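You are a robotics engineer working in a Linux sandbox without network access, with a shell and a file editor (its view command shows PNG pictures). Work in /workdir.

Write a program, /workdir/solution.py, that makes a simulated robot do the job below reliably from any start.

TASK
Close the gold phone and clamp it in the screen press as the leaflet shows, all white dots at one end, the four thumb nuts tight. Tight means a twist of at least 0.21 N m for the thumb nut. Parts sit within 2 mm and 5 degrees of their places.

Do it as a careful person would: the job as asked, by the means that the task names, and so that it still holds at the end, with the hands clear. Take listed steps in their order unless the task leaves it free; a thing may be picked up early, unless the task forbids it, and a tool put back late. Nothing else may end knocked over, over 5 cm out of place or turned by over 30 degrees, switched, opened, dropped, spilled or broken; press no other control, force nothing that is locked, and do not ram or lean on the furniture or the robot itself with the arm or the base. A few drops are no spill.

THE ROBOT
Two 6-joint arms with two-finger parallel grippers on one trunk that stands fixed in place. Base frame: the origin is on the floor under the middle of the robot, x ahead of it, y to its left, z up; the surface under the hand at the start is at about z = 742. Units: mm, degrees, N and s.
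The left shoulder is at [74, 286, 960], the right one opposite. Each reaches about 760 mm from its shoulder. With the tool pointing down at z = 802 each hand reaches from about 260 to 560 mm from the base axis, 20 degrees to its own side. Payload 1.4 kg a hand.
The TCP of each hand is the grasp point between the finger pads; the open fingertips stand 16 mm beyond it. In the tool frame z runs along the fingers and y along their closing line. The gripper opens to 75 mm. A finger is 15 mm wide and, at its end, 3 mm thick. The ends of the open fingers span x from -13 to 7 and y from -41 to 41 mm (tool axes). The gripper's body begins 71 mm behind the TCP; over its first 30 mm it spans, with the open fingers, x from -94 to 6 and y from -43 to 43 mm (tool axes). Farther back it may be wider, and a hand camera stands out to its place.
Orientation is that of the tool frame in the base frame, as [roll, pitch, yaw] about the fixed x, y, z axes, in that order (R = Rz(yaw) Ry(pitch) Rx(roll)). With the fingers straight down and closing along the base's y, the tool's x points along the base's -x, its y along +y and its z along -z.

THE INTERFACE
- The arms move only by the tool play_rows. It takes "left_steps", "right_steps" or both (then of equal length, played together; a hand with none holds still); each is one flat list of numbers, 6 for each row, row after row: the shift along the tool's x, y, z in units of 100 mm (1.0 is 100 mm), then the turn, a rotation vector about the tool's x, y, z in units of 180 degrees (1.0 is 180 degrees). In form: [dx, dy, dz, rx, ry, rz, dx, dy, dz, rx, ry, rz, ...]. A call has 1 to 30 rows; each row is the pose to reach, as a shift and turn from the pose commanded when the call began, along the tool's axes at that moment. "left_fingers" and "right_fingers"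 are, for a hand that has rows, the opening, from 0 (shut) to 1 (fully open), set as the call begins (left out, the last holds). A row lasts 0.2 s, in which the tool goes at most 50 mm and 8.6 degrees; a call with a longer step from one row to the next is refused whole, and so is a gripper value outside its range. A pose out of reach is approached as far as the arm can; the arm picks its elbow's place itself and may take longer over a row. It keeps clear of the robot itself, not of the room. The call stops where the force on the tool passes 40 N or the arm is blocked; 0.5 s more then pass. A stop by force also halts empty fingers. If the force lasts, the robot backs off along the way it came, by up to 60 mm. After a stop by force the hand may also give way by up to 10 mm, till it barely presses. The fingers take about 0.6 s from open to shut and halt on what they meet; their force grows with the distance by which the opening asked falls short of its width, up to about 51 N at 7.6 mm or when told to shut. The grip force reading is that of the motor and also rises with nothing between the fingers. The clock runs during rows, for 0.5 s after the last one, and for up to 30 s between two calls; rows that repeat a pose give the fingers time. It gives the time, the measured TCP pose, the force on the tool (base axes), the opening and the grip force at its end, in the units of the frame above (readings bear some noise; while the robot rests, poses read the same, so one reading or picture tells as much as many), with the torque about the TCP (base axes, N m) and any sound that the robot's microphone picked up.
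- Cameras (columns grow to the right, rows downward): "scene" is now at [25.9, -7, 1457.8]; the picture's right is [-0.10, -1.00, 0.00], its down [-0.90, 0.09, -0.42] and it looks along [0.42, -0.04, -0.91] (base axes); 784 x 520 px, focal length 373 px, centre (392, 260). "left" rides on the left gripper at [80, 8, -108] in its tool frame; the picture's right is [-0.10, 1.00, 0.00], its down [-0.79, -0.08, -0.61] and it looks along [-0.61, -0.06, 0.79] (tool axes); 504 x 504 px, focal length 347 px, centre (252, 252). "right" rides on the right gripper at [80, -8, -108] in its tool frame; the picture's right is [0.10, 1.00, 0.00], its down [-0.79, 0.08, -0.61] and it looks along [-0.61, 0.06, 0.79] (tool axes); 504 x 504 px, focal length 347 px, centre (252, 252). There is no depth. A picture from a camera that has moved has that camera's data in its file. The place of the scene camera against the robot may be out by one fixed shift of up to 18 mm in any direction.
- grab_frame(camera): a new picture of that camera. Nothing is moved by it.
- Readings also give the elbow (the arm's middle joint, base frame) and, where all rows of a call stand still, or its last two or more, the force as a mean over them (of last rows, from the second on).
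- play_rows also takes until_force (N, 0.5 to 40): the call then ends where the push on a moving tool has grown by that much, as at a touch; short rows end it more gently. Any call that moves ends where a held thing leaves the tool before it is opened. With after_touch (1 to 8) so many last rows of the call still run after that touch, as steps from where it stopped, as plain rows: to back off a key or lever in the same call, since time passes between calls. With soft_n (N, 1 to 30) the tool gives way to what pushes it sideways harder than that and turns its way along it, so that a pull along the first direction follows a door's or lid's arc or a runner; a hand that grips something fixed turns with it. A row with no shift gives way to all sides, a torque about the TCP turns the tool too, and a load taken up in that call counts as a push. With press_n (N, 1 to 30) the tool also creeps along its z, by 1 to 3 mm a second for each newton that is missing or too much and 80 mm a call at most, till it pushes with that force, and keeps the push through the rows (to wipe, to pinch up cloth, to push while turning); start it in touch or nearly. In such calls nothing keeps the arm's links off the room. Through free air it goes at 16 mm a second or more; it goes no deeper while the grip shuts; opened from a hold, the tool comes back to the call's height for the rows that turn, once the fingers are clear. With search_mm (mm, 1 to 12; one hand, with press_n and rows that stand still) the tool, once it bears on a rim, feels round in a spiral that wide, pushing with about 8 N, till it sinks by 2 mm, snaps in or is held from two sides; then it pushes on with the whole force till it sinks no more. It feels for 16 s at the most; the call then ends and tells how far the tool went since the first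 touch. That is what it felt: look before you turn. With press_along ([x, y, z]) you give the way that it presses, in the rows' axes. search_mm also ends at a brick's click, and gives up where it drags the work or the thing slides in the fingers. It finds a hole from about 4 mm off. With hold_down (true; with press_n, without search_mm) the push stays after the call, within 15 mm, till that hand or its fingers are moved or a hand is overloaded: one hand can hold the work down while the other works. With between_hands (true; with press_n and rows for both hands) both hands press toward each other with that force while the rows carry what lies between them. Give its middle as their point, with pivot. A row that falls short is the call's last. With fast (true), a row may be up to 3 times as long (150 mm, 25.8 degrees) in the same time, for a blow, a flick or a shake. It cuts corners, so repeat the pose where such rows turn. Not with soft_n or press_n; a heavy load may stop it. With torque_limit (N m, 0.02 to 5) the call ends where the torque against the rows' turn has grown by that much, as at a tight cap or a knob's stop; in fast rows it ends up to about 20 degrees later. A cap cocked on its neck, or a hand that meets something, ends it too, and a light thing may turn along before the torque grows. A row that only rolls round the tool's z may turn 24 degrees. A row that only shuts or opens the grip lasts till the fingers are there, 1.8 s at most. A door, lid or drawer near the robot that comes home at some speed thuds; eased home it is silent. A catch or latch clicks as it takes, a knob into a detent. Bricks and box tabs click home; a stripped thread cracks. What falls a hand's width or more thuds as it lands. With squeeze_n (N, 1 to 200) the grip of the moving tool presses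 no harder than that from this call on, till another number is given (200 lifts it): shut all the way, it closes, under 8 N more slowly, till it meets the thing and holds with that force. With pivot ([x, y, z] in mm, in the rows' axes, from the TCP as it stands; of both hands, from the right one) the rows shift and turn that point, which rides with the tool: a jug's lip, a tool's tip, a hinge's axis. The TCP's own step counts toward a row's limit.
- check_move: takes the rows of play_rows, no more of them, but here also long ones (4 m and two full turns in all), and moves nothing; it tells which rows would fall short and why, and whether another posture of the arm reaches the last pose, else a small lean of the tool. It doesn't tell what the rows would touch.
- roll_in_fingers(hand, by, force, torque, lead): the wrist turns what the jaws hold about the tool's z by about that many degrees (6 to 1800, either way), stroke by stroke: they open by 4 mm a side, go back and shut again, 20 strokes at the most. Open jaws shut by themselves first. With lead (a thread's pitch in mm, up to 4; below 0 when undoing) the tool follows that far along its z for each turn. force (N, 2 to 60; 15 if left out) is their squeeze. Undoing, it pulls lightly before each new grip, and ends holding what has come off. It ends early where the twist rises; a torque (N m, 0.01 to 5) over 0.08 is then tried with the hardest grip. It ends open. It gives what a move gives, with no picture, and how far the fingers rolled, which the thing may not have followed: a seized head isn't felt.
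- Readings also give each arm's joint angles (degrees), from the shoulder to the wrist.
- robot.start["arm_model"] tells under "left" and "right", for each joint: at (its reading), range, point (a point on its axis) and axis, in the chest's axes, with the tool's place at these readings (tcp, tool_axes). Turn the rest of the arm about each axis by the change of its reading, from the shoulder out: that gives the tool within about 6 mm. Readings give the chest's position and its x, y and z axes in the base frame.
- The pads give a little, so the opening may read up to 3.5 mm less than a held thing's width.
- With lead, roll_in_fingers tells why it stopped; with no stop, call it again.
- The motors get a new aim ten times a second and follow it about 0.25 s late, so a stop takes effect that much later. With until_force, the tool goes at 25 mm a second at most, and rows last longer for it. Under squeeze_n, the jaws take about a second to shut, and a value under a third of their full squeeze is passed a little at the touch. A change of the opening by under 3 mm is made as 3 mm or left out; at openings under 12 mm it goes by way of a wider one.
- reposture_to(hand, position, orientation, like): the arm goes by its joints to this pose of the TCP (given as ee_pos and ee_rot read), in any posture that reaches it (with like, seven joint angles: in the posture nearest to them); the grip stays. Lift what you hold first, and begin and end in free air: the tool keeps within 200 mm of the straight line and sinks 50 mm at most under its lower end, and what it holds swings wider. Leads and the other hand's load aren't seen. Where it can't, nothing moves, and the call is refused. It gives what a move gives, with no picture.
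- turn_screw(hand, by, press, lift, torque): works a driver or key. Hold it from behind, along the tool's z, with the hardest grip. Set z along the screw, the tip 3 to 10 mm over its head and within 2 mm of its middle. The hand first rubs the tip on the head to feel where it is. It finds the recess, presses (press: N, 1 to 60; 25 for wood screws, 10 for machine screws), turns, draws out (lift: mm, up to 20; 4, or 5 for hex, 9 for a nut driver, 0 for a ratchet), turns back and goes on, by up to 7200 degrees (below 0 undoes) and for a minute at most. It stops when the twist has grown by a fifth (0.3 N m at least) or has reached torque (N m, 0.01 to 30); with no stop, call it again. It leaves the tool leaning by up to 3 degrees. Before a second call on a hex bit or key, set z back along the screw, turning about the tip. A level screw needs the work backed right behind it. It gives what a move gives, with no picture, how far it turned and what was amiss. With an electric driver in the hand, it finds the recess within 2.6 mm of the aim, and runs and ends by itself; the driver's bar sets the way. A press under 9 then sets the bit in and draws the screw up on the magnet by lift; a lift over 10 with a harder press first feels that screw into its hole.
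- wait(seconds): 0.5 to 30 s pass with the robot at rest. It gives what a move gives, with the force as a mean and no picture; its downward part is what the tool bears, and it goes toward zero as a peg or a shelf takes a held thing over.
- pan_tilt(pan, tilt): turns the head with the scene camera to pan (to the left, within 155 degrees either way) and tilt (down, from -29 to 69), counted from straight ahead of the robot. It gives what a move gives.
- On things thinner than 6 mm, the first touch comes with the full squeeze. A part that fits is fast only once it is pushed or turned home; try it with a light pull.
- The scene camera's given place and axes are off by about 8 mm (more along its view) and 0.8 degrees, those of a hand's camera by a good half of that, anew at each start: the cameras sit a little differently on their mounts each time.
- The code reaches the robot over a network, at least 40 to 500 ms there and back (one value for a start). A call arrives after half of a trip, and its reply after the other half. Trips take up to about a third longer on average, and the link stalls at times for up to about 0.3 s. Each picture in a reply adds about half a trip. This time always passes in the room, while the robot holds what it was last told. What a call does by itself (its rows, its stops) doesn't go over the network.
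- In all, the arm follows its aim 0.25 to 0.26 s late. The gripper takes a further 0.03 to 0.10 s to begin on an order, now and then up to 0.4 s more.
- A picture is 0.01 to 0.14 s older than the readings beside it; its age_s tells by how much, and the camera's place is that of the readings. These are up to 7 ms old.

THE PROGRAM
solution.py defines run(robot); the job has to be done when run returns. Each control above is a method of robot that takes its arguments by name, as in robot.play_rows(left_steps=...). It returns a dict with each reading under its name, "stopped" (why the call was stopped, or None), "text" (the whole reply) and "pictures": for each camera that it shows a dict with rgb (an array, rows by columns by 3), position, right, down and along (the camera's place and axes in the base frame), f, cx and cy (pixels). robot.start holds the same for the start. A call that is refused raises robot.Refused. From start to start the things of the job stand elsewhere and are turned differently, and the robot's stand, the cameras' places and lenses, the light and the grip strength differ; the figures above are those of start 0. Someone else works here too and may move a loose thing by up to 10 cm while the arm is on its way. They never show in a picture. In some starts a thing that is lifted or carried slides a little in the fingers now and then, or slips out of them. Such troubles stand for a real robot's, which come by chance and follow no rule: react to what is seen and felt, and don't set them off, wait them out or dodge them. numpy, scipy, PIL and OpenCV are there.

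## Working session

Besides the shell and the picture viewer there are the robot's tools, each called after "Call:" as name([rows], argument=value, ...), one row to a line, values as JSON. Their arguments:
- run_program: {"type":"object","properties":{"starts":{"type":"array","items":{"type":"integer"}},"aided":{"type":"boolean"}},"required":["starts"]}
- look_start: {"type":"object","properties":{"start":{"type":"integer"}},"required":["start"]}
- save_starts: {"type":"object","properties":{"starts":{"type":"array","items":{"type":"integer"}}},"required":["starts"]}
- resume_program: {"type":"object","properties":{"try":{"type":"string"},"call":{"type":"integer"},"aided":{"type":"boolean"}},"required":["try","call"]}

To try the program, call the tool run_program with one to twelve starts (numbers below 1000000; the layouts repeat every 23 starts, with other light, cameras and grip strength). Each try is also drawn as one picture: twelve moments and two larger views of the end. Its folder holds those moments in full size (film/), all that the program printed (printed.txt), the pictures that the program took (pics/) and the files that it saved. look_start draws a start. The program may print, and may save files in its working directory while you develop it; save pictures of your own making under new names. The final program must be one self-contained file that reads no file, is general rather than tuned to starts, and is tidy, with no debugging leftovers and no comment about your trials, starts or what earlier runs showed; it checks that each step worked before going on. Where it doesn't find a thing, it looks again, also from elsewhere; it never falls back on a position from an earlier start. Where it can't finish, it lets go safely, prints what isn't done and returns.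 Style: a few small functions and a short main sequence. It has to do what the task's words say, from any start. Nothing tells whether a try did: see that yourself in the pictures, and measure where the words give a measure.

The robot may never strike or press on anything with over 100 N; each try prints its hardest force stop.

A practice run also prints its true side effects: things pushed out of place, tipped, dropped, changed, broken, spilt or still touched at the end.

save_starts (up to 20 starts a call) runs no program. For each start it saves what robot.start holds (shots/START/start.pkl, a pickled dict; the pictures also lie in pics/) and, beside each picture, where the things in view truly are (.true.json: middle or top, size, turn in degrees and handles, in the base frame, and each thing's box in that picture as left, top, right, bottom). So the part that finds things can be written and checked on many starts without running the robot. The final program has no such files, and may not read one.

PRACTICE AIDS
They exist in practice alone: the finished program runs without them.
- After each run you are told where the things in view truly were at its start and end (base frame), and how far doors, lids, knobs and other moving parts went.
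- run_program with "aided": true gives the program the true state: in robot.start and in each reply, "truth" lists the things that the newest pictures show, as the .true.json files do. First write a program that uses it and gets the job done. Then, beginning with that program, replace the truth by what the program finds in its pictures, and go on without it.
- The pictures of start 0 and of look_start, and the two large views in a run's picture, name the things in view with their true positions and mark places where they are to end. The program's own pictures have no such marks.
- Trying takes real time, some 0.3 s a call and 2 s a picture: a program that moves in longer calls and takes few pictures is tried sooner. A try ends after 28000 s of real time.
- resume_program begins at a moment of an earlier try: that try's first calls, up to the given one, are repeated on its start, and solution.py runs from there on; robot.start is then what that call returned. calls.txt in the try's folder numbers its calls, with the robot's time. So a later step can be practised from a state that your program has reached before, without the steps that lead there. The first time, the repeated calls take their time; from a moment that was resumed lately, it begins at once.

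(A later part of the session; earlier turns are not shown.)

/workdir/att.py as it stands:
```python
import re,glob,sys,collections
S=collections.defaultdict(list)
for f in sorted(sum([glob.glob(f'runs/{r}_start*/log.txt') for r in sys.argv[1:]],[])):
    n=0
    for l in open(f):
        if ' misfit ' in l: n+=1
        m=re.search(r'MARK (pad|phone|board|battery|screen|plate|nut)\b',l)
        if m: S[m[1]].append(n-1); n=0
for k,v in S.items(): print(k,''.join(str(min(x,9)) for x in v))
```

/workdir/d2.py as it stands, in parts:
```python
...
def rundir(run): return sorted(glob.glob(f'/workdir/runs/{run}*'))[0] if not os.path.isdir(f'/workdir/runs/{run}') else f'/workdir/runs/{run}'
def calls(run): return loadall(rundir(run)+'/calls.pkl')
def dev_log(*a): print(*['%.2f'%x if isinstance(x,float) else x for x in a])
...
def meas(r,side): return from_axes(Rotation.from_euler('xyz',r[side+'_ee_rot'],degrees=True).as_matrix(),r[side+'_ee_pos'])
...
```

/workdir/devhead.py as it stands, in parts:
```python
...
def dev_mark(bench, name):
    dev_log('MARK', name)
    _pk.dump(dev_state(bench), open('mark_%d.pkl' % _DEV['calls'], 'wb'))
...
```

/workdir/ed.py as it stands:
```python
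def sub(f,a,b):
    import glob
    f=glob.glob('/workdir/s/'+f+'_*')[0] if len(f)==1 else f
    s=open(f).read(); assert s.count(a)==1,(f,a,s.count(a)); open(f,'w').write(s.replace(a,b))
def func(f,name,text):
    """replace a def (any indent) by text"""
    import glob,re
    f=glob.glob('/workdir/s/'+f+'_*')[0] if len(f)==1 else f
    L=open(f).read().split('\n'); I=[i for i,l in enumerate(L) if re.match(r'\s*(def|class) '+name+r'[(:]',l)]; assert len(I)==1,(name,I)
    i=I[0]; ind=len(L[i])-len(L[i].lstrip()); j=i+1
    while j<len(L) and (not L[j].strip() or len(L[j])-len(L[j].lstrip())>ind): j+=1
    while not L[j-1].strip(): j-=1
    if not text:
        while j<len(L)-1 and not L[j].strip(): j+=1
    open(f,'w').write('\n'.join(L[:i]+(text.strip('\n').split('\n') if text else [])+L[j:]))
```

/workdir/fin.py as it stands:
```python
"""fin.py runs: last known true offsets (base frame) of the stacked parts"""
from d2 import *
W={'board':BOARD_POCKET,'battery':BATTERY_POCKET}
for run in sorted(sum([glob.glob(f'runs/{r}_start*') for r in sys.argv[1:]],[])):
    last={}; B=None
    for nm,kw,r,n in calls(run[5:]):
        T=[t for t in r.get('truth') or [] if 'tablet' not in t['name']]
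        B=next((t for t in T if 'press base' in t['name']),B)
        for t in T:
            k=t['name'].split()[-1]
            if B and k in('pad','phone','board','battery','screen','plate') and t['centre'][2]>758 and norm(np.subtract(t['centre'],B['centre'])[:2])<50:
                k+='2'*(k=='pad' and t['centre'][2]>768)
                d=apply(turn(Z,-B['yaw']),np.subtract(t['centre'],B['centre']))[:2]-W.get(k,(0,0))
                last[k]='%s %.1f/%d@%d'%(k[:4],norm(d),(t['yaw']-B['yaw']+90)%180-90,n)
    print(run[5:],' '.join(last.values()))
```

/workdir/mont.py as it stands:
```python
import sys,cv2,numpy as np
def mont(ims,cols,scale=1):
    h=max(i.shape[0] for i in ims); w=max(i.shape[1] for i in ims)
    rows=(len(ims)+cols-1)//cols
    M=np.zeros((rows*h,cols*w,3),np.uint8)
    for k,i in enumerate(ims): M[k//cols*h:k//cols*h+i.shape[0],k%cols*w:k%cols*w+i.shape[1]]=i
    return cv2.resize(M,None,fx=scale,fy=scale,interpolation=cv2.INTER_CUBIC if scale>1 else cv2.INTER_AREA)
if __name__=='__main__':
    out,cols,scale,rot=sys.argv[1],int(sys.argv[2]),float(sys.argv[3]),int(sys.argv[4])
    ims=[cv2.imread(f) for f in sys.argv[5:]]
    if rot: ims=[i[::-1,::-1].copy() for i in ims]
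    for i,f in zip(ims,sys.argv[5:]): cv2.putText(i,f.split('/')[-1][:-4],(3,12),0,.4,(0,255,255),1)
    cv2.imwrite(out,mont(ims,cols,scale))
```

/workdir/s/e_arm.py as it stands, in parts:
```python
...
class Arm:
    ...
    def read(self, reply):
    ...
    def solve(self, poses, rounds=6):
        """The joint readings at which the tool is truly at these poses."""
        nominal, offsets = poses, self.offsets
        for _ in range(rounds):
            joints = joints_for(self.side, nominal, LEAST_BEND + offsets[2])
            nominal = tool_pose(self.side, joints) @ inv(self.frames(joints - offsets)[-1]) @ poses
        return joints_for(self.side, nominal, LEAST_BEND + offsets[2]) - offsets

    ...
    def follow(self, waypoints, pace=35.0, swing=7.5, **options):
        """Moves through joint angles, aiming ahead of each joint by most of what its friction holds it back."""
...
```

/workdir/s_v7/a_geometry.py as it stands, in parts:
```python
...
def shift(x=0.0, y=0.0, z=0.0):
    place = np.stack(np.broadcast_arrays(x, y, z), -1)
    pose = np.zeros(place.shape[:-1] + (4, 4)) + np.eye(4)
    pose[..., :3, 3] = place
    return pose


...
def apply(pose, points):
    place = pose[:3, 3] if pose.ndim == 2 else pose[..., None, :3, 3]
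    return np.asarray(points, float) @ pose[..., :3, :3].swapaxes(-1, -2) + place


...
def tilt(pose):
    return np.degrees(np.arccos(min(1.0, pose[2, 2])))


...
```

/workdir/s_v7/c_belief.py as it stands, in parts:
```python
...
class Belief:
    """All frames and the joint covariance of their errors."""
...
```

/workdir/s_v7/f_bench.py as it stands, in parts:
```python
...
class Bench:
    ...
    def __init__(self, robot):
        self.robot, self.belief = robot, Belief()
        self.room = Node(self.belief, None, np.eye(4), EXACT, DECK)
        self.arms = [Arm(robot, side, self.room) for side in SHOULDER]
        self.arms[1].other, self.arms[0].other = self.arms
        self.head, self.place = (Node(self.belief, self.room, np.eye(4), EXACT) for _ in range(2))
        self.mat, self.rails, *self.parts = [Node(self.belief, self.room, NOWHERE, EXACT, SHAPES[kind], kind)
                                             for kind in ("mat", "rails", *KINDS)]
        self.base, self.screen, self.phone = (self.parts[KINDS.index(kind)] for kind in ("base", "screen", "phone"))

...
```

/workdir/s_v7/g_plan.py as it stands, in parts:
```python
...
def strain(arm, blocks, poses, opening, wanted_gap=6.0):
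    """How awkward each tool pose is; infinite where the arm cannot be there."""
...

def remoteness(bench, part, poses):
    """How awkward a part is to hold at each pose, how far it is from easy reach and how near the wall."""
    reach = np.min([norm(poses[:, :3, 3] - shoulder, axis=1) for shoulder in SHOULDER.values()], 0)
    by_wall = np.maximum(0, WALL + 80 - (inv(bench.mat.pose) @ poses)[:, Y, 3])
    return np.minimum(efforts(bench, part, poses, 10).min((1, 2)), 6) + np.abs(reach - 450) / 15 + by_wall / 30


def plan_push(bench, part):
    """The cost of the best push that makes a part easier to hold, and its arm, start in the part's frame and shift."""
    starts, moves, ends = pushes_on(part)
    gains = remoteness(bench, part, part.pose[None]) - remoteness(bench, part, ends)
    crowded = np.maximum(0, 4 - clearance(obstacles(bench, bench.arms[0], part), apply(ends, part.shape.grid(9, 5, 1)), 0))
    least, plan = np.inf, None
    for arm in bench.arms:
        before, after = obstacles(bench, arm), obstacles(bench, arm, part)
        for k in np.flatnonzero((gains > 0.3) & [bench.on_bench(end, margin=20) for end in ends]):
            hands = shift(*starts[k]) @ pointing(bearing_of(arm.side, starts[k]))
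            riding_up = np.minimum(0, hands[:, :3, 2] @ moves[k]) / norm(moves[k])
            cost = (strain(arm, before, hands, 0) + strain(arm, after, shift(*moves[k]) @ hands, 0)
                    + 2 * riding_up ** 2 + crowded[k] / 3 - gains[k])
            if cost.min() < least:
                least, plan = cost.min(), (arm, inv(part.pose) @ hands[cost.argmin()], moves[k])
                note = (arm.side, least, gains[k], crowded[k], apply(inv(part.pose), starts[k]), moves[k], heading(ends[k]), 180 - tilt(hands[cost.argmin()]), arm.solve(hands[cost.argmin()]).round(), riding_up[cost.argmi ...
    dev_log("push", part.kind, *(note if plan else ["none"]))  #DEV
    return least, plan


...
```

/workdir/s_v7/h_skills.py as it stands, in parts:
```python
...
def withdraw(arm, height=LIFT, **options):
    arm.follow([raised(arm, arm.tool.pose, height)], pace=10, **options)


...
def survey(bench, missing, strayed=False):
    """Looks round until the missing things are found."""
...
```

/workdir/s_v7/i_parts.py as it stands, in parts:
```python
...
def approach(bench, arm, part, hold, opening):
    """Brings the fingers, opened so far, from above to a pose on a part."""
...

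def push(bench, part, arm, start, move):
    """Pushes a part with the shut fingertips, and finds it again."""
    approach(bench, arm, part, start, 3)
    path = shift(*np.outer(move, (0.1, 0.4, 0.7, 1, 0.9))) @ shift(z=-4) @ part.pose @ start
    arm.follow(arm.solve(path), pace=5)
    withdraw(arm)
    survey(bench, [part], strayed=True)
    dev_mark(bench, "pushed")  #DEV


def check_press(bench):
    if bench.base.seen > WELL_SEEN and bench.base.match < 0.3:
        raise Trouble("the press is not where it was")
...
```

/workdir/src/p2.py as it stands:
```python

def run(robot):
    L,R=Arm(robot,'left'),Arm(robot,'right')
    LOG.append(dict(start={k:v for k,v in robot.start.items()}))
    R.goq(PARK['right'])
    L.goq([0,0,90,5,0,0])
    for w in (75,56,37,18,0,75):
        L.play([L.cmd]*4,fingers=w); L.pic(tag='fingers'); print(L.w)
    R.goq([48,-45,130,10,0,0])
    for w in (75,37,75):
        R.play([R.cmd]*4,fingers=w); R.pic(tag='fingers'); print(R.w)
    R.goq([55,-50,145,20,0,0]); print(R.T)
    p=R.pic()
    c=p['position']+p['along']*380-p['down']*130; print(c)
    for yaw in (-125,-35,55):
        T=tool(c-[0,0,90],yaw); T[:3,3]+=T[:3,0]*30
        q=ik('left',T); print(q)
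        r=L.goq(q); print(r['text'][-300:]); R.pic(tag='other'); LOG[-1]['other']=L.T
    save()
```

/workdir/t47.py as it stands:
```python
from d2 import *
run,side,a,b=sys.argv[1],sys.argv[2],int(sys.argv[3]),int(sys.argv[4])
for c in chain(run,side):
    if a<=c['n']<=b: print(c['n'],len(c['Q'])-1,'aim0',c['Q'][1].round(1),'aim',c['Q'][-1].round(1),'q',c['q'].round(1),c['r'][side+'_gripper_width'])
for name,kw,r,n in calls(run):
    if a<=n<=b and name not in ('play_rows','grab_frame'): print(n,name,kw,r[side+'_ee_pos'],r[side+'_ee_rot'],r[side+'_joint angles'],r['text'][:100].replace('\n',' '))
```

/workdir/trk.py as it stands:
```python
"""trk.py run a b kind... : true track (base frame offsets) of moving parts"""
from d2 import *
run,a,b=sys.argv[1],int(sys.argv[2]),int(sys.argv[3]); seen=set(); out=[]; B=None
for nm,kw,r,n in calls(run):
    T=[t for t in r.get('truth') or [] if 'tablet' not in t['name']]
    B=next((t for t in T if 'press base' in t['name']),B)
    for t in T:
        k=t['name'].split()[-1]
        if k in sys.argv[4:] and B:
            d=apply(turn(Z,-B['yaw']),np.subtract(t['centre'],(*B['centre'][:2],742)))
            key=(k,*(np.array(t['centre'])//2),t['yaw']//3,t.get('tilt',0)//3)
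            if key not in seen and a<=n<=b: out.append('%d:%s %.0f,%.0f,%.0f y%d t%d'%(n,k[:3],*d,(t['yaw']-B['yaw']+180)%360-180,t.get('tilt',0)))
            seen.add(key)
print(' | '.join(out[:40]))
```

```bash
cd /workdir; grep TROUBLE runs/044_start*/log.txt | cut -c1-130; python3 fin.py 044 2>&1 | tail -14; python3 att.py 044; grep "plan \|push\|misfit\|MARK" runs/044_start80/log.txt | awk -F'[][ ]' '$2>=230' | cut -c1-190 | head -40
```

```text
runs/044_start80/log.txt:[329 488s] TROUBLE the left arm: stopped in row 10 (left hand): the held thing left the tool; the command
runs/044_start81/log.txt:[750 1266s] TROUBLE the nut is not where it was
runs/044_start84/log.txt:[136 223s] TROUBLE the board was not gripped
runs/044_start84/log.txt:[288 453s] TROUBLE the left arm: stopped in row 4 (left hand): the held thing left the tool; the commande
runs/044_start86/log.txt:[131 223s] TROUBLE the left arm: stopped in row 9 (left hand): the held thing left the tool; the commande
runs/044_start86/log.txt:[156 269s] TROUBLE the left arm: stopped in row 5 (left hand): the held thing left the tool; the commande
runs/044_start86/log.txt:[294 501s] TROUBLE the screen is not where it was
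runs/044_start86/log.txt:[301 523s] TROUBLE the screen is not where it was
runs/044_start86/log.txt:[307 537s] TROUBLE the screen is not where it was
runs/044_start86/log.txt:[347 609s] TROUBLE the left arm: stopped in row 12 (left hand): the held thing left the tool; the command
runs/044_start88/log.txt:[35 72s] TROUBLE the pad is not where it was
runs/044_start89/log.txt:[65 125s] TROUBLE the phone is not where it was
runs/044_start89/log.txt:[109 208s] TROUBLE the left arm: stopped in row 7 (left hand): the held thing left the tool; the commande
runs/044_start89/log.txt:[815 1423s] TROUBLE the nut does not go down
runs/044_start90/log.txt:[414 718s] TROUBLE the right arm: stopped in row 3 (right hand): the arm was blocked; the commanded pose 
runs/044_start91/log.txt:[86 165s] TROUBLE the phone is not where it was
runs/044_start91/log.txt:[160 304s] TROUBLE the left arm: stopped in row 12 (left hand): the held thing left the tool; the command
runs/044_start91/log.txt:[292 530s] TROUBLE the left arm: stopped in row 8 (left hand): the held thing left the tool; the commande
runs/044_start91/log.txt:[363 646s] TROUBLE the left arm: stopped in row 4 (left hand): the held thing left the tool; the commande
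runs/044_start91/log.txt:[786 1445s] TROUBLE the nut has to be taken another way
runs/044_start91/log.txt:[811 1503s] TROUBLE the nut is not where it was
runs/044_start91/log.txt:[899 1624s] TROUBLE the nut does not go down
runs/044_start93/log.txt:[33 71s] TROUBLE the pad is not where it was
runs/044_start93/log.txt:[124 230s] TROUBLE the left arm: stopped in row 4 (left hand): the held thing left the tool; the commande
runs/044_start93/log.txt:[219 401s] TROUBLE the left arm: stopped in row 13 (left hand): the held thing left the tool; the command
044_start80 pad2 2.0/0@52 pad 1.0/0@671 phon 1.0/0@671 boar 0.8/1@337 batt 1.0/0@337 scre 1.0/0@671
044_start81 pad2 0.0/0@756 pad 1.0/0@1244 phon 0.0/0@1244 boar 0.6/0@756 batt 0.4/0@756 scre 0.0/0@756 plat 0.0/0@1244
044_start84 pad2 0.0/-1@1086 pad 0.0/0@1086 phon 1.0/0@1086 boar 1.0/0@296 batt 0.6/0@296 scre 1.0/0@603 plat 1.0/-1@1087
044_start85 pad2 1.4/0@851 pad 0.0/0@851 phon 1.0/0@851 boar 0.7/0@851 batt 0.7/0@851 scre 1.0/0@851 plat 1.4/0@852
044_start86 pad2 1.0/0@1016 pad 1.0/0@1017 phon 1.0/0@1017 boar 0.8/1@1016 batt 0.7/1@1017 scre 1.0/0@1017 plat 0.0/0@1017
044_start87 pad2 1.0/0@849 pad 0.0/0@849 phon 1.0/0@849 boar 0.8/0@848 batt 1.2/0@848 scre 1.0/0@849 plat 1.0/0@849
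044_start88 pad2 1.0/1@821 pad 0.0/0@820 phon 1.0/0@820 boar 0.7/1@820 batt 1.3/0@820 scre 1.0/0@820 plat 1.4/0@821
044_start89 pad2 1.0/0@1282 pad 0.0/0@1283 phon 0.0/0@1282 boar 1.0/1@1282 batt 0.6/0@1282 scre 0.0/0@1282 plat 0.0/0@1283
044_start90 pad2 0.0/0@1265 pad 0.0/0@1265 phon 0.0/0@1265 boar 0.9/1@1265 batt 0.4/0@1265 scre 1.0/0@1265 plat 1.0/0@1266
044_start91 pad2 2.0/0@913 pad 1.0/0@1461 phon 1.0/0@922 boar 0.4/1@371 batt 1.3/0@371 scre 1.0/0@922 plat 0.0/0@1461
044_start93 pad2 0.0/0@964 pad 1.0/1@964 phon 0.0/1@963 boar 0.5/1@964 batt 0.4/1@964 scre 0.0/1@964 plat 1.0/0@964
044_start94 pad2 1.0/-1@901 pad 0.0/-1@901 phon 0.0/0@901 boar 1.2/0@900 batt 1.1/0@901 scre 1.0/0@901 plat 1.4/0@901
pad 11121121111111121111221
phone 111111111111
board 211111131111
battery 221121111111
screen 121132211111
plate 13111111111
nut 211111222111111111111212111151131111611111121
[237 351s]   misfit battery [-0.42  0.05 -0.07  0.36 -0.11 -0.03] 0.95
[240 354s]   misfit battery [-0.36  0.21 -0.08  0.24 -0.25  0.16] 0.96
[240 354s] MARK battery
[240 354s] plan screen right via off -28 az 180 lean 48 1.38 0.03 4.06 [ 24.  71.  39.  21. -16. -12.] [ 46.  36. 114. -22.   0.   1.]
[261 390s] plan screen left direct off -2 az 180 lean 8 0.01 0.03 0.06 [-35.  50.  70.  59.  -9. -80.] [-17.  51.  61.  61.   2.  24.]
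[287 429s]   misfit screen [-0.26  0.1   0.1   0.17  0.65 -0.13] 0.94
[290 432s]   misfit screen [-0.09 -0.35 -0.01 -0.04  0.14 -0.03] 0.95
[290 432s] MARK screen
[290 432s] plan pad left via off 20 az 180 lean 16 0.27 0.03 2.09 [-40.  38. 101.  57.  -2.  -2.] [-43.  57.  61.  77.  -2.  -1.]
[315 468s] plan pad left direct off -2 az 180 lean 8 0.02 0.03 0.24 [-43.  33. 101.  38.  -1.  -1.] [-18.  51.  60.  62.   2.  25.]
[329 488s] MARK trouble
[338 500s] push pad left -3.79 3.86 0.00 [-73.18  24.33  -2.  ] [ 22.66 -50.11  -0.  ] -44.72 15.00 [-25.  25. 123.  19.   3. 103.] 0.00
[356 547s] MARK pushed
[356 547s] push pad left -3.78 3.85 0.00 [-73.18  24.33  -2.  ] [ 22.64 -50.12  -0.  ] -44.74 15.00 [-24.  25. 123.  19.   3. 103.] 0.00
[374 592s] MARK pushed
[374 592s] push pad left -3.79 3.86 0.00 [-73.18  24.33  -1.99] [ 22.64 -50.12  -0.  ] -44.74 15.00 [-25.  25. 123.  19.   3. 103.] 0.00
[392 635s] MARK pushed
[392 635s] push pad left -3.78 3.86 0.00 [-73.18  24.33  -1.99] [ 22.63 -50.13  -0.  ] -44.75 15.00 [-25.  25. 123.  19.   3. 103.] 0.00
[410 678s] MARK pushed
[410 678s] push pad left -3.79 3.86 0.00 [-73.18  24.33  -1.99] [ 22.53 -50.17  -0.  ] -44.87 15.00 [-25.  25. 123.  19.   3. 103.] 0.00
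[428 722s] MARK pushed
[428 722s] push pad left -3.79 3.86 0.00 [-73.18  24.33  -1.99] [ 22.56 -50.16  -0.  ] -44.83 15.00 [-25.  25. 123.  19.   3. 103.] 0.00
[451 771s] MARK pushed
[451 771s] push pad left -3.79 3.86 0.00 [-73.18  24.33  -1.98] [ 22.6  -50.14  -0.  ] -44.79 15.00 [-24.  25. 123.  19.   3. 103.] 0.00
[469 814s] MARK pushed
[469 814s] push pad left -3.79 3.86 0.00 [-73.18  24.33  -1.97] [ 22.57 -50.16  -0.  ] -44.83 15.00 [-25.  25. 123.  19.   3. 103.] 0.00
[487 857s] MARK pushed
[487 857s] push pad left -3.79 3.86 0.00 [-73.18  24.33  -1.96] [ 22.58 -50.15  -0.  ] -44.82 15.00 [-25.  25. 123.  19.   3. 103.] 0.00
[505 900s] MARK pushed
[505 900s] push pad left -3.79 3.86 0.00 [-73.18  24.33  -1.96] [ 22.61 -50.14  -0.  ] -44.78 15.00 [-25.  25. 123.  19.   3. 103.] 0.00
[523 943s] MARK pushed
[523 943s] push pad left -3.78 3.86 0.00 [-73.18  24.33  -1.95] [ 22.61 -50.14  -0.  ] -44.78 15.00 [-25.  25. 123.  19.   3. 103.] 0.00
[541 986s] MARK pushed
[541 986s] push pad left -3.79 3.86 0.00 [-73.18  24.33  -1.94] [ 22.58 -50.15  -0.  ] -44.82 15.00 [-25.  25. 123.  19.   3. 103.] 0.00
[559 1029s] MARK pushed
[559 1029s] push pad left -3.79 3.86 0.00 [-73.18  24.33  -1.94] [ 22.58 -50.15  -0.  ] -44.81 15.00 [-25.  25. 123.  19.   3. 103.] 0.00
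[577 1073s] MARK pushed
[577 1073s] push pad left -3.78 3.86 0.00 [-73.18  24.33  -1.93] [ 22.63 -50.13  -0.  ] -44.76 15.00 [-25.  25. 123.  19.   3. 103.] 0.00
[595 1116s] MARK pushed
[595 1116s] push pad left -3.78 3.86 0.00 [-73.18  24.33  -1.92] [ 22.62 -50.13  -0.  ] -44.77 15.00 [-25.  25. 123.  19.   3. 103.] 0.00
```

```bash
cd /workdir && awk -F'[][ ]' '$2>=326 && $2<=357' runs/044_start80/log.txt | cut -c1-200; python3 trk.py 044_start80 326 358 pad base 2>&1 | tail -12; cat sv.py | head -5
```

```text
[326 482s]   grip pad 57.80 57.10
[327 482s]   pic 71 robot:0.51/33 robot:0.84/36 pad:0.99/121 nut:0.51/13
[327 482s]   held [-1.12  0.08  0.07  0.2  -0.15 -0.08] 0.99
[328 484s] route 6.00 0.00 7.00 [35.41  7.  ]
[329 488s] STOPPED stopped in row 10 (left hand): the held thing left the tool; the commanded pose is now the measured one
[329 488s] TEXT heard: thud
[329 488s] TROUBLE the left arm: stopped in row 10 (left hand): the held thing left the tool; the commanded pose is now the measured one
[329 488s] MARK trouble
[334 494s] route 10.00 0.00 16.10 [54.36 16.1 ]
[338 500s]   pic 72 mat:0.79/24 base:0.86/109 plate:1.00/104 pad:0.00/71 scree:0.94/33 phone:0.82/5 nut:1.00/31 nut:1.00/36 nut:1.00/33 nut:1.00/30
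[338 500s]   find pad [420.45 127.44 742.01] -45.67 0.00 1.00 73.83 0.92
[338 500s]   find pad [420.45 127.44 742.  ] -45.67 0.00 1.00 73.83 0.92
[338 500s] found pad [420.45 127.44 742.01] -45.67 0.00 1.00 1.92 3
[338 500s]   pic 72 mat:0.79/24 base:0.86/109 plate:1.00/104 pad:1.00/74 scree:0.94/33 phone:0.82/5 nut:1.00/31 nut:1.00/36 nut:1.00/33 nut:1.00/30
[338 500s] push pad left -3.79 3.86 0.00 [-73.18  24.33  -2.  ] [ 22.66 -50.11  -0.  ] -44.72 15.00 [-25.  25. 123.  19.   3. 103.] 0.00
[339 517s] vantage 0.16 240.00 0.00 100.00 0.00
[339 517s] route 10.00 0.00 15.29 [15.29 43.4 ]
[341 522s]   pic 73 mat:0.88/9 robot:0.93/41 robot:0.90/41 base:0.79/119 plate:1.00/96 pad:1.00/94 scree:0.93/42 phone:0.41/9 nut:0.96/77
[342 523s] route 6.00 1.90 4.80 [42.8  4.8]
[344 526s]   pic 74 robot:0.78/29 robot:0.95/39 base:0.79/109 plate:1.00/63 pad:0.00/9 pad:1.00/69 scree:0.94/31 phone:0.04/7 nut:0.96/75
[345 528s]     steer [-0.45 -0.46 -0.32 -0.04 -0.05 -0.08]
[345 528s]     steer [-0.45 -0.46 -3.02 -0.04 -0.05 -0.08]
[346 529s]     steer [-0.23  0.33 -2.91 -0.05 -0.05  0.12]
[347 531s]     steer [-0.44 -0.17 -2.92 -0.04 -0.05  0.02]
[348 532s]     steer [-0.33  0.43 -2.61 -0.05 -0.05  0.12]
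[349 533s]     steer [-0.34  0.23 -2.71 -0.05 -0.05  0.02]
[350 534s]   pick miss [-0.34  0.23 -2.01 -0.05 -0.05  0.02]
[352 540s] route 32.00 0.00 5.60 [ 5.6  15.99]
[356 547s]   pic 75 mat:0.75/23 base:0.96/122 plate:1.00/104 pad:0.98/13 pad:1.00/74 scree:0.98/37 phone:0.96/22 nut:1.00/31 nut:1.00/36 nut:1.00/33 nut:1.00/30
[356 547s]   pic 75 mat:0.75/23 base:0.96/122 plate:1.00/104 pad:0.98/13 pad:1.00/74 scree:0.98/37 phone:0.96/22 nut:1.00/31 nut:1.00/36 nut:1.00/33 nut:1.00/30
[356 547s] MARK pushed
[356 547s] push pad left -3.78 3.85 0.00 [-73.18  24.33  -2.  ] [ 22.64 -50.12  -0.  ] -44.74 15.00 [-24.  25. 123.  19.   3. 103.] 0.00
[357 562s] vantage 0.16 240.00 0.00 100.00 0.00
[357 562s] route 10.00 0.00 14.29 [14.29 43.39]
326:pad -55,-203,3 y1 t0 | 328:pad -58,-203,31 y1 t1 | 329:pad -15,-91,2 y1 t0
"""sv.py run cols scale [crop=x0,x1,y0,y1] [raw] pics..."""
from d2 import *
run,cols,scale=sys.argv[1],int(sys.argv[2]),float(sys.argv[3]); a=sys.argv[4:]; crop=None; raw=False
if a[0].startswith('crop='): crop=[int(x) for x in a.pop(0)[5:].split(',')]
if a[0]=='raw': raw=True; a.pop(0)
```

```bash
cd /workdir && python3 sv.py 044_start80 2 1.5 73 74 2>&1 | tail -3; python3 t47.py 044_start80 left 345 352; python3 - <<'EOF'
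import sys; sys.path.insert(0,'/workdir')
from d2 import *
for name,kw,r,n in calls('044_start80'):
    if 344<=n<=352: print(n,r['left_ee_pos'],r['left_wrist_force'])
EOF
```

```text
345 6 aim0 [-24.5  18.5 121.5  26.    2.7 103.3] aim [-24.3  23.4 122.7  19.5   2.7 103.3] q [-24.3  24.1 122.6  19.7   2.7 103.2] 2.4
346 3 aim0 [-24.3  23.6 122.6  19.4   3.  103.3] aim [-24.3  23.9 122.4  19.2   3.3 103.3] q [-24.4  24.1 122.6  19.7   2.8 103.3] 2.4
347 3 aim0 [-24.3  24.1 122.4  19.    3.1 103.3] aim [-24.3  24.3 122.4  18.8   2.9 103.3] q [-24.3  24.1 122.6  19.7   2.8 103.3] 2.4
348 3 aim0 [-24.3  24.5 122.4  18.7   3.1 103.3] aim [-24.3  24.8 122.3  18.5   3.2 103.3] q [-24.4  24.2 122.6  19.6   2.8 103.3] 2.4
349 3 aim0 [-24.3  24.9 122.3  18.4   3.1 103.3] aim [-24.3  25.  122.3  18.3   2.9 103.3] q [-24.4  24.2 122.6  19.6   2.7 103.2] 2.4
350 3 aim0 [-24.3  25.  122.3  18.3   2.9 103.3] aim [-24.3  25.  122.3  18.3   2.9 103.3] q [-24.4  24.2 122.6  19.6   2.7 103.2] 2.4
351 16 aim0 [-24.9  24.4 121.4  19.1   2.3 102.6] aim [-30.   28.5 113.1  22.3   1.6  97.9] q [-29.6  28.6 113.7  31.   -5.7  95.8] 2.7
352 5 aim0 [-29.8  26.8 112.8  28.   -2.1  97. ] aim [-29.5  20.9 111.4  39.1  -5.7  96.1] q [-29.4  22.9 112.7  38.1  -6.1  95.9] 2.4Traceback (most recent call last):
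  File "<stdin>", line 4, in <module>
KeyError: 'left_ee_pos'
```

View /workdir/pics/m.png

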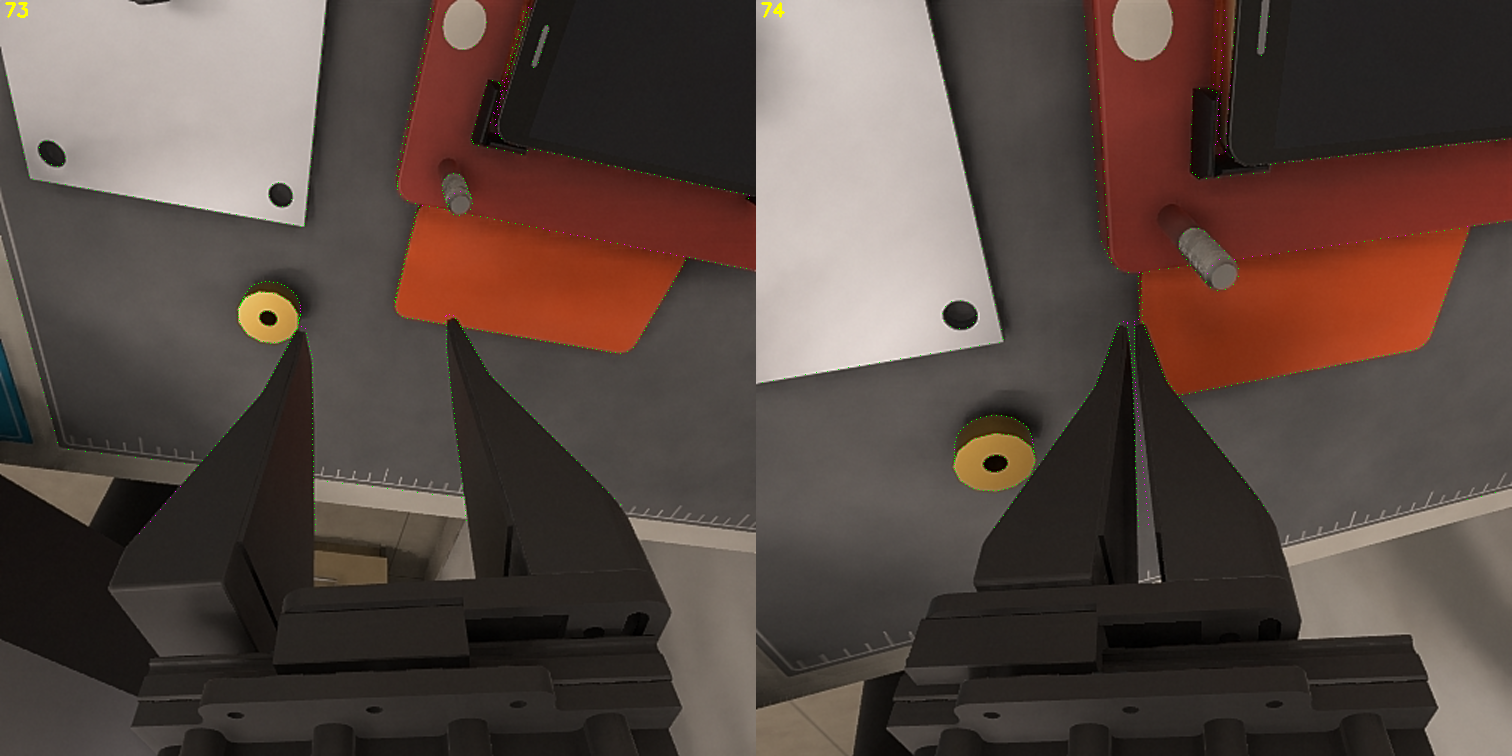

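```bash
cd /workdir && cat > t49.py <<'EOF'
from d2 import *
import re
for d in sorted(glob.glob('runs/0[234]*_start*')):
    run=os.path.basename(d)
    if run<'027' or not os.path.exists(d+'/log.txt'): continue
    L=open(d+'/log.txt').read().split('\n'); P=[]
    for i,l in enumerate(L):
        m=re.match(r'\[(\d+) .*\] push (\w+) (left|right)',l)
        if m:
            for l2 in L[i+1:i+60]:
                if 'TROUBLE' in l2 or '] push' in l2 or '] plan' in l2: break
                if 'pick miss' in l2: P.append((int(l2[1:].split()[0]),m[2],m[3])); break
    if not P or not os.path.exists(d+'/calls.pkl'): continue
    C={c[3]:c for c in calls(run)}
    for n,kind,side in P[:4]:
        if n+1 not in C: continue
        a,b=meas(C[n][2],side),meas(C[n+1][2],side); rows=np.reshape(C[n+1][1][side+'_steps'],(-1,6))*np.repeat((100,180),3)
        mv=a[:3,:3]@rows[-1,:3]; got=b[:3,3]-a[:3,3]; u=mv*(1,1,0)/norm(mv[:2])
        print(run,n,kind,'lean %.0f ahead %.2f'%(180-tilt(a),a[:3,2]@u),'want %.0f got %.0f dz %.0f'%(norm(mv[:2]),got@u,got[2]))
EOF
python3 t49.py 2>&1 | tail -70
```

```text
027_start0 306 pad lean 39 ahead 0.16 want 60 got 17 dz 1
027_start0 338 pad lean 39 ahead 0.09 want 59 got 18 dz 0
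027_start0 368 pad lean 40 ahead -0.61 want 51 got 54 dz -1
027_start0 388 pad lean 39 ahead 0.15 want 61 got 17 dz 0
Traceback (most recent call last):
  File "/workdir/t49.py", line 17, in <module>
    a,b=meas(C[n][2],side),meas(C[n+1][2],side); rows=np.reshape(C[n+1][1][side+'_steps'],(-1,6))*np.repeat((100,180),3)
                                                                 ~~~~~~~~~^^^^^^^^^^^^^^^
KeyError: 'right_steps'
```

```bash
cd /workdir && sed -i "s/if n+1 not in C: continue/if n+1 not in C or side+'_steps' not in C[n+1][1]: continue/" t49.py; python3 t49.py 2>&1 | tail -70
```

```text
027_start0 306 pad lean 39 ahead 0.16 want 60 got 17 dz 1
027_start0 338 pad lean 39 ahead 0.09 want 59 got 18 dz 0
027_start0 368 pad lean 40 ahead -0.61 want 51 got 54 dz -1
027_start0 388 pad lean 39 ahead 0.15 want 61 got 17 dz 0
027_start5 161 board lean 54 ahead 0.72 want 44 got 42 dz 7
027_start5 180 board lean 52 ahead 0.68 want 43 got 42 dz 7
027_start5 197 board lean 52 ahead 0.70 want 45 got 43 dz 6
027_start5 216 board lean 52 ahead 0.71 want 45 got 42 dz 7
028_start20 186 battery lean 36 ahead -0.56 want 44 got 43 dz 1
028_start20 203 battery lean 37 ahead -0.55 want 43 got 43 dz 0
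029_start22 875 nut lean 45 ahead -0.71 want 59 got 54 dz -6
029_start3 230 screen lean 64 ahead -0.73 want 55 got 56 dz 2
029_start5 153 board lean 65 ahead -0.53 want 49 got 44 dz 5
029_start5 172 board lean 64 ahead -0.33 want 50 got 44 dz 6
029_start5 200 board lean 54 ahead -0.77 want 46 got 46 dz 5
029_start6 120 board lean 60 ahead -0.62 want 45 got 46 dz 3
029_start6 142 board lean 46 ahead -0.14 want 54 got 52 dz 4
031_start25 190 screen lean 40 ahead -0.64 want 54 got 47 dz 0
031_start28 158 board lean 64 ahead -0.06 want 58 got 51 dz 4
031_start28 177 board lean 64 ahead 0.10 want 53 got 52 dz 5
031_start28 196 board lean 46 ahead -0.72 want 45 got 44 dz 4
031_start29 144 board lean 60 ahead -0.65 want 43 got 44 dz 3
031_start29 171 board lean 53 ahead -0.52 want 52 got 52 dz 5
031_start29 376 screen lean 53 ahead -0.64 want 56 got 56 dz 0
031_start34 261 screen lean 14 ahead -0.19 want 31 got 24 dz -0
031_start34 310 screen lean 14 ahead -0.24 want 50 got 44 dz -0
031_start43 146 battery lean 37 ahead -0.59 want 44 got 47 dz -0
032_start45 788 nut lean 34 ahead -0.54 want 58 got 53 dz 1
032_start45 821 nut lean 34 ahead -0.54 want 57 got 49 dz 1
032_start48 188 screen lean 49 ahead -0.62 want 55 got 55 dz -2
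032_start49 232 screen lean 62 ahead -0.74 want 55 got 55 dz 1
032_start51 153 board lean 64 ahead -0.50 want 49 got 45 dz 5
032_start51 172 board lean 63 ahead -0.31 want 49 got 44 dz 4
032_start51 192 board lean 64 ahead -0.31 want 57 got 50 dz 4
032_start51 211 board lean 61 ahead -0.35 want 54 got 50 dz 5
032_start52 126 board lean 53 ahead -0.53 want 49 got 45 dz 1
032_start52 154 board lean 52 ahead -0.63 want 47 got 44 dz 5
038_start63 217 screen lean 52 ahead -0.70 want 61 got 55 dz 1
038_start63 241 screen lean 43 ahead -0.53 want 48 got 48 dz -2
038_start66 177 battery lean 37 ahead -0.60 want 46 got 47 dz 0
038_start71 208 screen lean 49 ahead -0.62 want 56 got 56 dz -1
038_start71 222 screen lean 36 ahead -0.47 want 49 got 47 dz -1
038_start71 241 screen lean 17 ahead -0.21 want 55 got 53 dz -1
041_start59 195 screen lean 47 ahead -0.68 want 58 got 56 dz -0
043_start70 205 screen lean 62 ahead -0.74 want 55 got 54 dz 2
043_start72 255 screen lean 63 ahead -0.74 want 54 got 56 dz -0
043_start73 292 screen lean 56 ahead -0.47 want 54 got 53 dz -1
043_start74 179 board lean 53 ahead 0.13 want 58 got 58 dz 4
043_start74 198 board lean 60 ahead -0.30 want 53 got 48 dz 5
043_start74 218 board lean 58 ahead -0.67 want 52 got 54 dz 3
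043_start75 113 board lean 60 ahead -0.68 want 47 got 44 dz 4
043_start75 131 board lean 53 ahead -0.62 want 55 got 53 dz 2
043_start75 243 screen lean 45 ahead -0.69 want 56 got 56 dz -2
043_start76 89 phone lean 52 ahead -0.05 want 56 got 47 dz -1
044_start80 350 pad lean 14 ahead 0.21 want 52 got 6 dz 2
044_start80 368 pad lean 14 ahead 0.21 want 53 got 6 dz 2
044_start80 386 pad lean 14 ahead 0.21 want 53 got 7 dz 2
044_start80 404 pad lean 14 ahead 0.21 want 54 got 7 dz 2
044_start86 285 screen lean 51 ahead -0.69 want 55 got 54 dz 2
044_start89 220 battery lean 36 ahead -0.59 want 46 got 47 dz 0
044_start91 802 nut lean 34 ahead -0.55 want 57 got 52 dz 2
044_start93 195 screen lean 62 ahead -0.74 want 54 got 55 dz 1
044_start94 212 screen lean 49 ahead -0.63 want 59 got 54 dz 1
```

```bash
cd /workdir && cat > /tmp/e.py <<'EOF'
from ed import *
sub('g','''            riding_up = np.minimum(0, hands[:, :3, 2] @ moves[k]) / norm(moves[k])
            cost = (strain(arm, before, hands, 0) + strain(arm, after, shift(*moves[k]) @ hands, 0)
                    + 2 * riding_up ** 2 + crowded[k] / 3 - gains[k])
''','''            in_vain = sum(norm(start - starts[k]) < 15 for start in bench.vain_pushes)
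            cost = (strain(arm, before, hands, 0) + strain(arm, after, shift(*moves[k]) @ hands, 0)
                    + poor_slide(hands, moves[k]) + crowded[k] / 3 + 2 * in_vain - gains[k])
''')
sub('g',', riding_up[cost.argmin()])  #DEV',')  #DEV')
sub('g','''def remoteness(''','''def poor_slide(hands, move):
    """How badly each hand pushes: one that trails far rides up on the part, and a steep one that leads digs in."""
    ahead = hands[:, :3, Z] @ move / norm(move)
    return 2 * np.minimum(0, ahead) ** 2 + 4 * ((ahead > -0.1) & (hands[:, Z, Z] < -0.72))


def remoteness(''')
sub('f','''self.robot, self.belief = robot, Belief()''','''self.robot, self.belief, self.vain_pushes = robot, Belief(), []''')
sub('i','''    survey(bench, [part], strayed=True)
    dev_mark(bench, "pushed")''','''    survey(bench, [part], strayed=True)
    if norm((part.pose @ start - path[0])[:2, 3] + 0.1 * move[:2]) < 3:
        bench.vain_pushes.append(path[0][:3, 3])
    dev_mark(bench, "pushed")''')
func('i','push','''
def push(bench, part, arm, start, move):
    """Pushes a part with the shut fingertips, finds it again, and notes the push if it did not move the part."""
    approach(bench, arm, part, start, 3)
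    before = part.pose
    arm.follow(arm.solve(shift(*np.outer(move, (0.1, 0.4, 0.7, 1, 0.9))) @ shift(z=-4) @ before @ start), pace=5)
    withdraw(arm)
    survey(bench, [part], strayed=True)
    if norm((part.pose - before)[:3, 3]) < 4:
        bench.vain_pushes.append(apply(before @ start, (0, 0, 16)))
    dev_mark(bench, "pushed")  #DEV
''')
EOF
PYTHONPATH=. python3 /tmp/e.py; cat p2.py | head -20; python3 trk.py 044_start91 560 1461 pad screen plate 2>&1 | tail -5 | cut -c1-1500; grep "misfit pad\|MARK p" runs/044_start91/log.txt | tail -8
```

```text
from d2 import *
import re
for run in sorted(sum([glob.glob(f'runs/{r}' if '_' in r else f'runs/{r}_start*') for r in sys.argv[1:]],[])):
    L=[re.sub(r'\s+',' ',l) for l in open(run+'/log.txt')]
    ms=[i for i,l in enumerate(L) if 'MARK screen' in l]
    if not ms: continue
    c0=int(L[ms[-1]][1:].split()[0])
    B=None; out=[]; last={}
    for nm,kw,r,n in calls(run[5:]):
        T=[t for t in r.get('truth') or [] if 'tablet' not in t['name']]
        B=next((t for t in T if 'press base' in t['name']),B)
        if n<c0: continue
        for t in T:
            k=t['name'].split()[-1]
            if B and (k=='pad' and 768<t['centre'][2]<776 or k=='plate' and 780<t['centre'][2]<795) and norm(np.subtract(t['centre'],B['centre'])[:2])<9:
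                s='%s%d,%d,z%d'%(k[1].upper(),*np.subtract(t['centre'],B['centre'])[:2],t['centre'][2]%10)
                if s!=last.get(k): out.append('%s@%d'%(s,n))
                last[k]=s
    print(run[5:],B['yaw'],' '.join(out[:22]))
    print('     ',' | '.join(re.sub(r' \d+s\] misfit','',l)[:30] for l in L[ms[-1]:] if 'misfit pad' in l or 'misfit plate' in l))
685:pad 2,1,33 y0 t0
[61 116s]   misfit pad [ 0.38  0.3   0.05 -0.2  -0.07  0.01] 0.96
[61 116s] MARK pad
[125 238s] MARK phone
[390 688s]   misfit pad [0.04 0.54 1.66 0.47 0.23 0.01] 0.98
[393 692s]   misfit pad [-0.01  0.59  0.11 -0.01  0.    0.05] 1.00
[393 692s] MARK pad
[421 732s] MARK plate
[808 1489s] MARK pushed
```

```bash
cd /workdir && grep "plan \|misfit\|MARK\|TROU" runs/044_start89/log.txt | awk -F'[][ ]' '$2>=640 && $2<1000' | cut -c1-170 | head -60
```

```text
[654 1149s] MARK run down
[654 1149s] plan nut left direct off -6 az 165 lean 24 0.31 0.01 0.54 [-30.  65.  41.  51.  -3. -11.] [-7. 39. 78. 40. -1. -7.]
[680 1186s]   misfit nut [-0.82  0.47  0.37  0.26  0.3   0.32] 0.98
[683 1190s]   misfit nut [-0.31  0.37  0.52  0.26  0.07  0.28] 0.97
[683 1190s] MARK nut
[728 1303s] MARK run down
[728 1303s] plan nut right direct off -9 az -150 lean 40 0.22 0.30 1.50 [22. 47. 83.  8. -3. -4.] [36. 60. 45. 34. -5. -6.]
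[753 1343s]   misfit nut [-0.39  0.18  7.02  0.11  0.36  0.05] 0.92
[776 1373s]   misfit nut [ 4.68  2.86  7.17  0.32 -0.79  0.01] 0.81
[794 1396s]   misfit nut [ 3.81  1.58  7.01  0.05 -0.19  0.38] 0.77
[815 1423s]   misfit nut [ 5.41  0.97  7.42  0.43 -0.76 -0.2 ] 0.88
[815 1423s] TROUBLE the nut does not go down
[815 1423s] MARK trouble
[825 1439s] plan nut right direct off -5 az -120 lean 40 0.10 0.30 1.57 [ 10.  45.  87.  13. -21. -28.] [36. 59. 46. 33. -5. -6.]
[859 1488s]   misfit nut [ 0.33  0.38 -0.36  0.08 -0.04 -0.03] 0.89
[862 1493s]   misfit nut [ 0.55  0.48  0.11  0.16 -0.08 -0.05] 0.96
[862 1493s] MARK nut
[955 1677s] MARK run down
[976 1701s] MARK tight
```

```bash
cd /workdir && echo "{80:('044_start80:329',0,1)}" > resume.txt && python3 build.py && cat build.py && sed -n 1,58p s/a_geometry.py
```

```text
"""build.py [final | extra files...]"""
import sys,glob
src=''.join(open(f).read() for f in sorted(glob.glob('/workdir/s/[a-z]_*.py')))
if sys.argv[1:]==['final']:
    src=''.join(l for l in src.splitlines(True) if '#DEV' not in l)
else:
    src='import os\nos.environ["OPENBLAS_NUM_THREADS"]="1"\n'+src+'\ncv2.setNumThreads(1)\n'
    src+=open('/workdir/devhead.py').read()+''.join('\n'+open(f).read() for f in sys.argv[1:])
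open('/workdir/solution.py','w').write(src); compile(src,'solution.py','exec')
"""Closes the gold phone and clamps it in the screen press.

Shape models are matched to the pictures. One Kalman filter holds the places of the parts and the errors of
the arms and cameras, so that every picture improves both. Units: mm, degrees, N and N m.
"""
import contextlib
import itertools
from typing import NamedTuple

import cv2
import numpy as np
from numpy.linalg import inv, norm
from scipy import fft
from scipy.linalg import block_diag
from scipy.ndimage import gaussian_filter1d, maximum_filter1d
from scipy.optimize import linprog
from scipy.spatial import ConvexHull
from scipy.spatial.transform import Rotation

X, Y, Z = 0, 1, 2
SURFACE = 742.0


class Trouble(Exception):
    """A step did not work out."""


class Bump(Trouble):
    """An arm met something."""


# ---------------------------------------------------------------- poses, singly or in stacks

def shift(x=0.0, y=0.0, z=0.0):
    place = np.stack(np.broadcast_arrays(x, y, z), -1)
    pose = np.zeros(place.shape[:-1] + (4, 4)) + np.eye(4)
    pose[..., :3, 3] = place
    return pose


def turn(axis, degrees):
    angle, i, j = np.radians(degrees), (axis + 1) % 3, (axis + 2) % 3
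    pose = np.zeros(angle.shape + (4, 4)) + np.eye(4)
    pose[..., i, i] = pose[..., j, j] = np.cos(angle)
    pose[..., j, i], pose[..., i, j] = np.sin(angle), -np.sin(angle)
    return pose


def apply(pose, points):
    place = pose[:3, 3] if pose.ndim == 2 else pose[..., None, :3, 3]
    return np.asarray(points, float) @ pose[..., :3, :3].swapaxes(-1, -2) + place


def to_twist(pose):
    return np.r_[pose[:3, 3], np.degrees(Rotation.from_matrix(pose[:3, :3]).as_rotvec())]


def from_axes(axes, place):
```

Call:
resume_program(try="044_start80", call=329, aided=true)

```text
start 80: the program ran to its end; ended at 813 s after 152 calls; force stops 1, the hardest at 43 N; side effects: none; picture: runs/045_start80/film.png
truly, at the start (base frame, mm): screen press base middle [494.0, 177.0, 770.0], turned -46.0 degrees; pressing pad middle [229.0, 161.0, 744.0], turned -41.0 degrees; open gold phone middle [619.0, 70.0, 745.0], turned 49.0 degrees; small logic board middle [537.0, -143.0, 744.0], turned 17.0 degrees; narrow silver battery middle [444.0, -35.0, 744.0], turned -38.0 degrees; small phone screen middle [674.0, 11.0, 751.0], turned 44.0 degrees; pressing pad middle [352.0, 44.0, 744.0], turned -115.0 degrees; press plate middle [368.0, 307.0, 756.0], turned 45.0 degrees; thumb nut middle [530.0, -2.0, 749.0], turned 47.0 degrees; thumb nut middle [496.0, -99.0, 749.0], turned -145.0 degrees; thumb nut middle [599.0, -62.0, 749.0], turned 158.0 degrees; thumb nut middle [309.0, 186.0, 749.0], turned -26.0 degrees; tablet battery middle [290.0, 410.0, 745.0], turned -45.0 degrees; tablet main board middle [187.0, 364.0, 751.0], turned -45.0 degrees; tablet battery middle [233.0, 467.0, 745.0], turned -45.0 degrees; press leaflet middle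 [691.0, 334.0, 873.0], turned -44.0 degrees
truly, at the end (base frame, mm): screen press base middle [495.0, 176.0, 770.0], turned -45.0 degrees; pressing pad middle [495.0, 176.0, 775.0], turned -45.0 degrees; open gold phone middle [495.0, 176.0, 766.0], turned -45.0 degrees; small phone screen middle [495.0, 176.0, 771.0], turned -45.0 degrees; pressing pad middle [495.0, 176.0, 760.0], turned -45.0 degrees; press plate middle [368.0, 307.0, 756.0], turned 45.0 degrees; thumb nut middle [530.0, -2.0, 749.0], turned 47.0 degrees; thumb nut middle [496.0, -99.0, 749.0], turned -145.0 degrees; thumb nut middle [599.0, -62.0, 749.0], turned 158.0 degrees; thumb nut middle [309.0, 186.0, 749.0], turned -26.0 degrees; tablet main board middle [187.0, 364.0, 751.0], turned -45.0 degrees; tablet battery middle [233.0, 467.0, 745.0], turned -45.0 degrees; tablet battery middle [290.0, 410.0, 745.0], turned -45.0 degrees; open tablet middle [92.0, 573.0, 755.0], turned -45.0 degrees; tablet leaflet middle [254.0, 734.0, 873.0], turned -45.0 degrees
```

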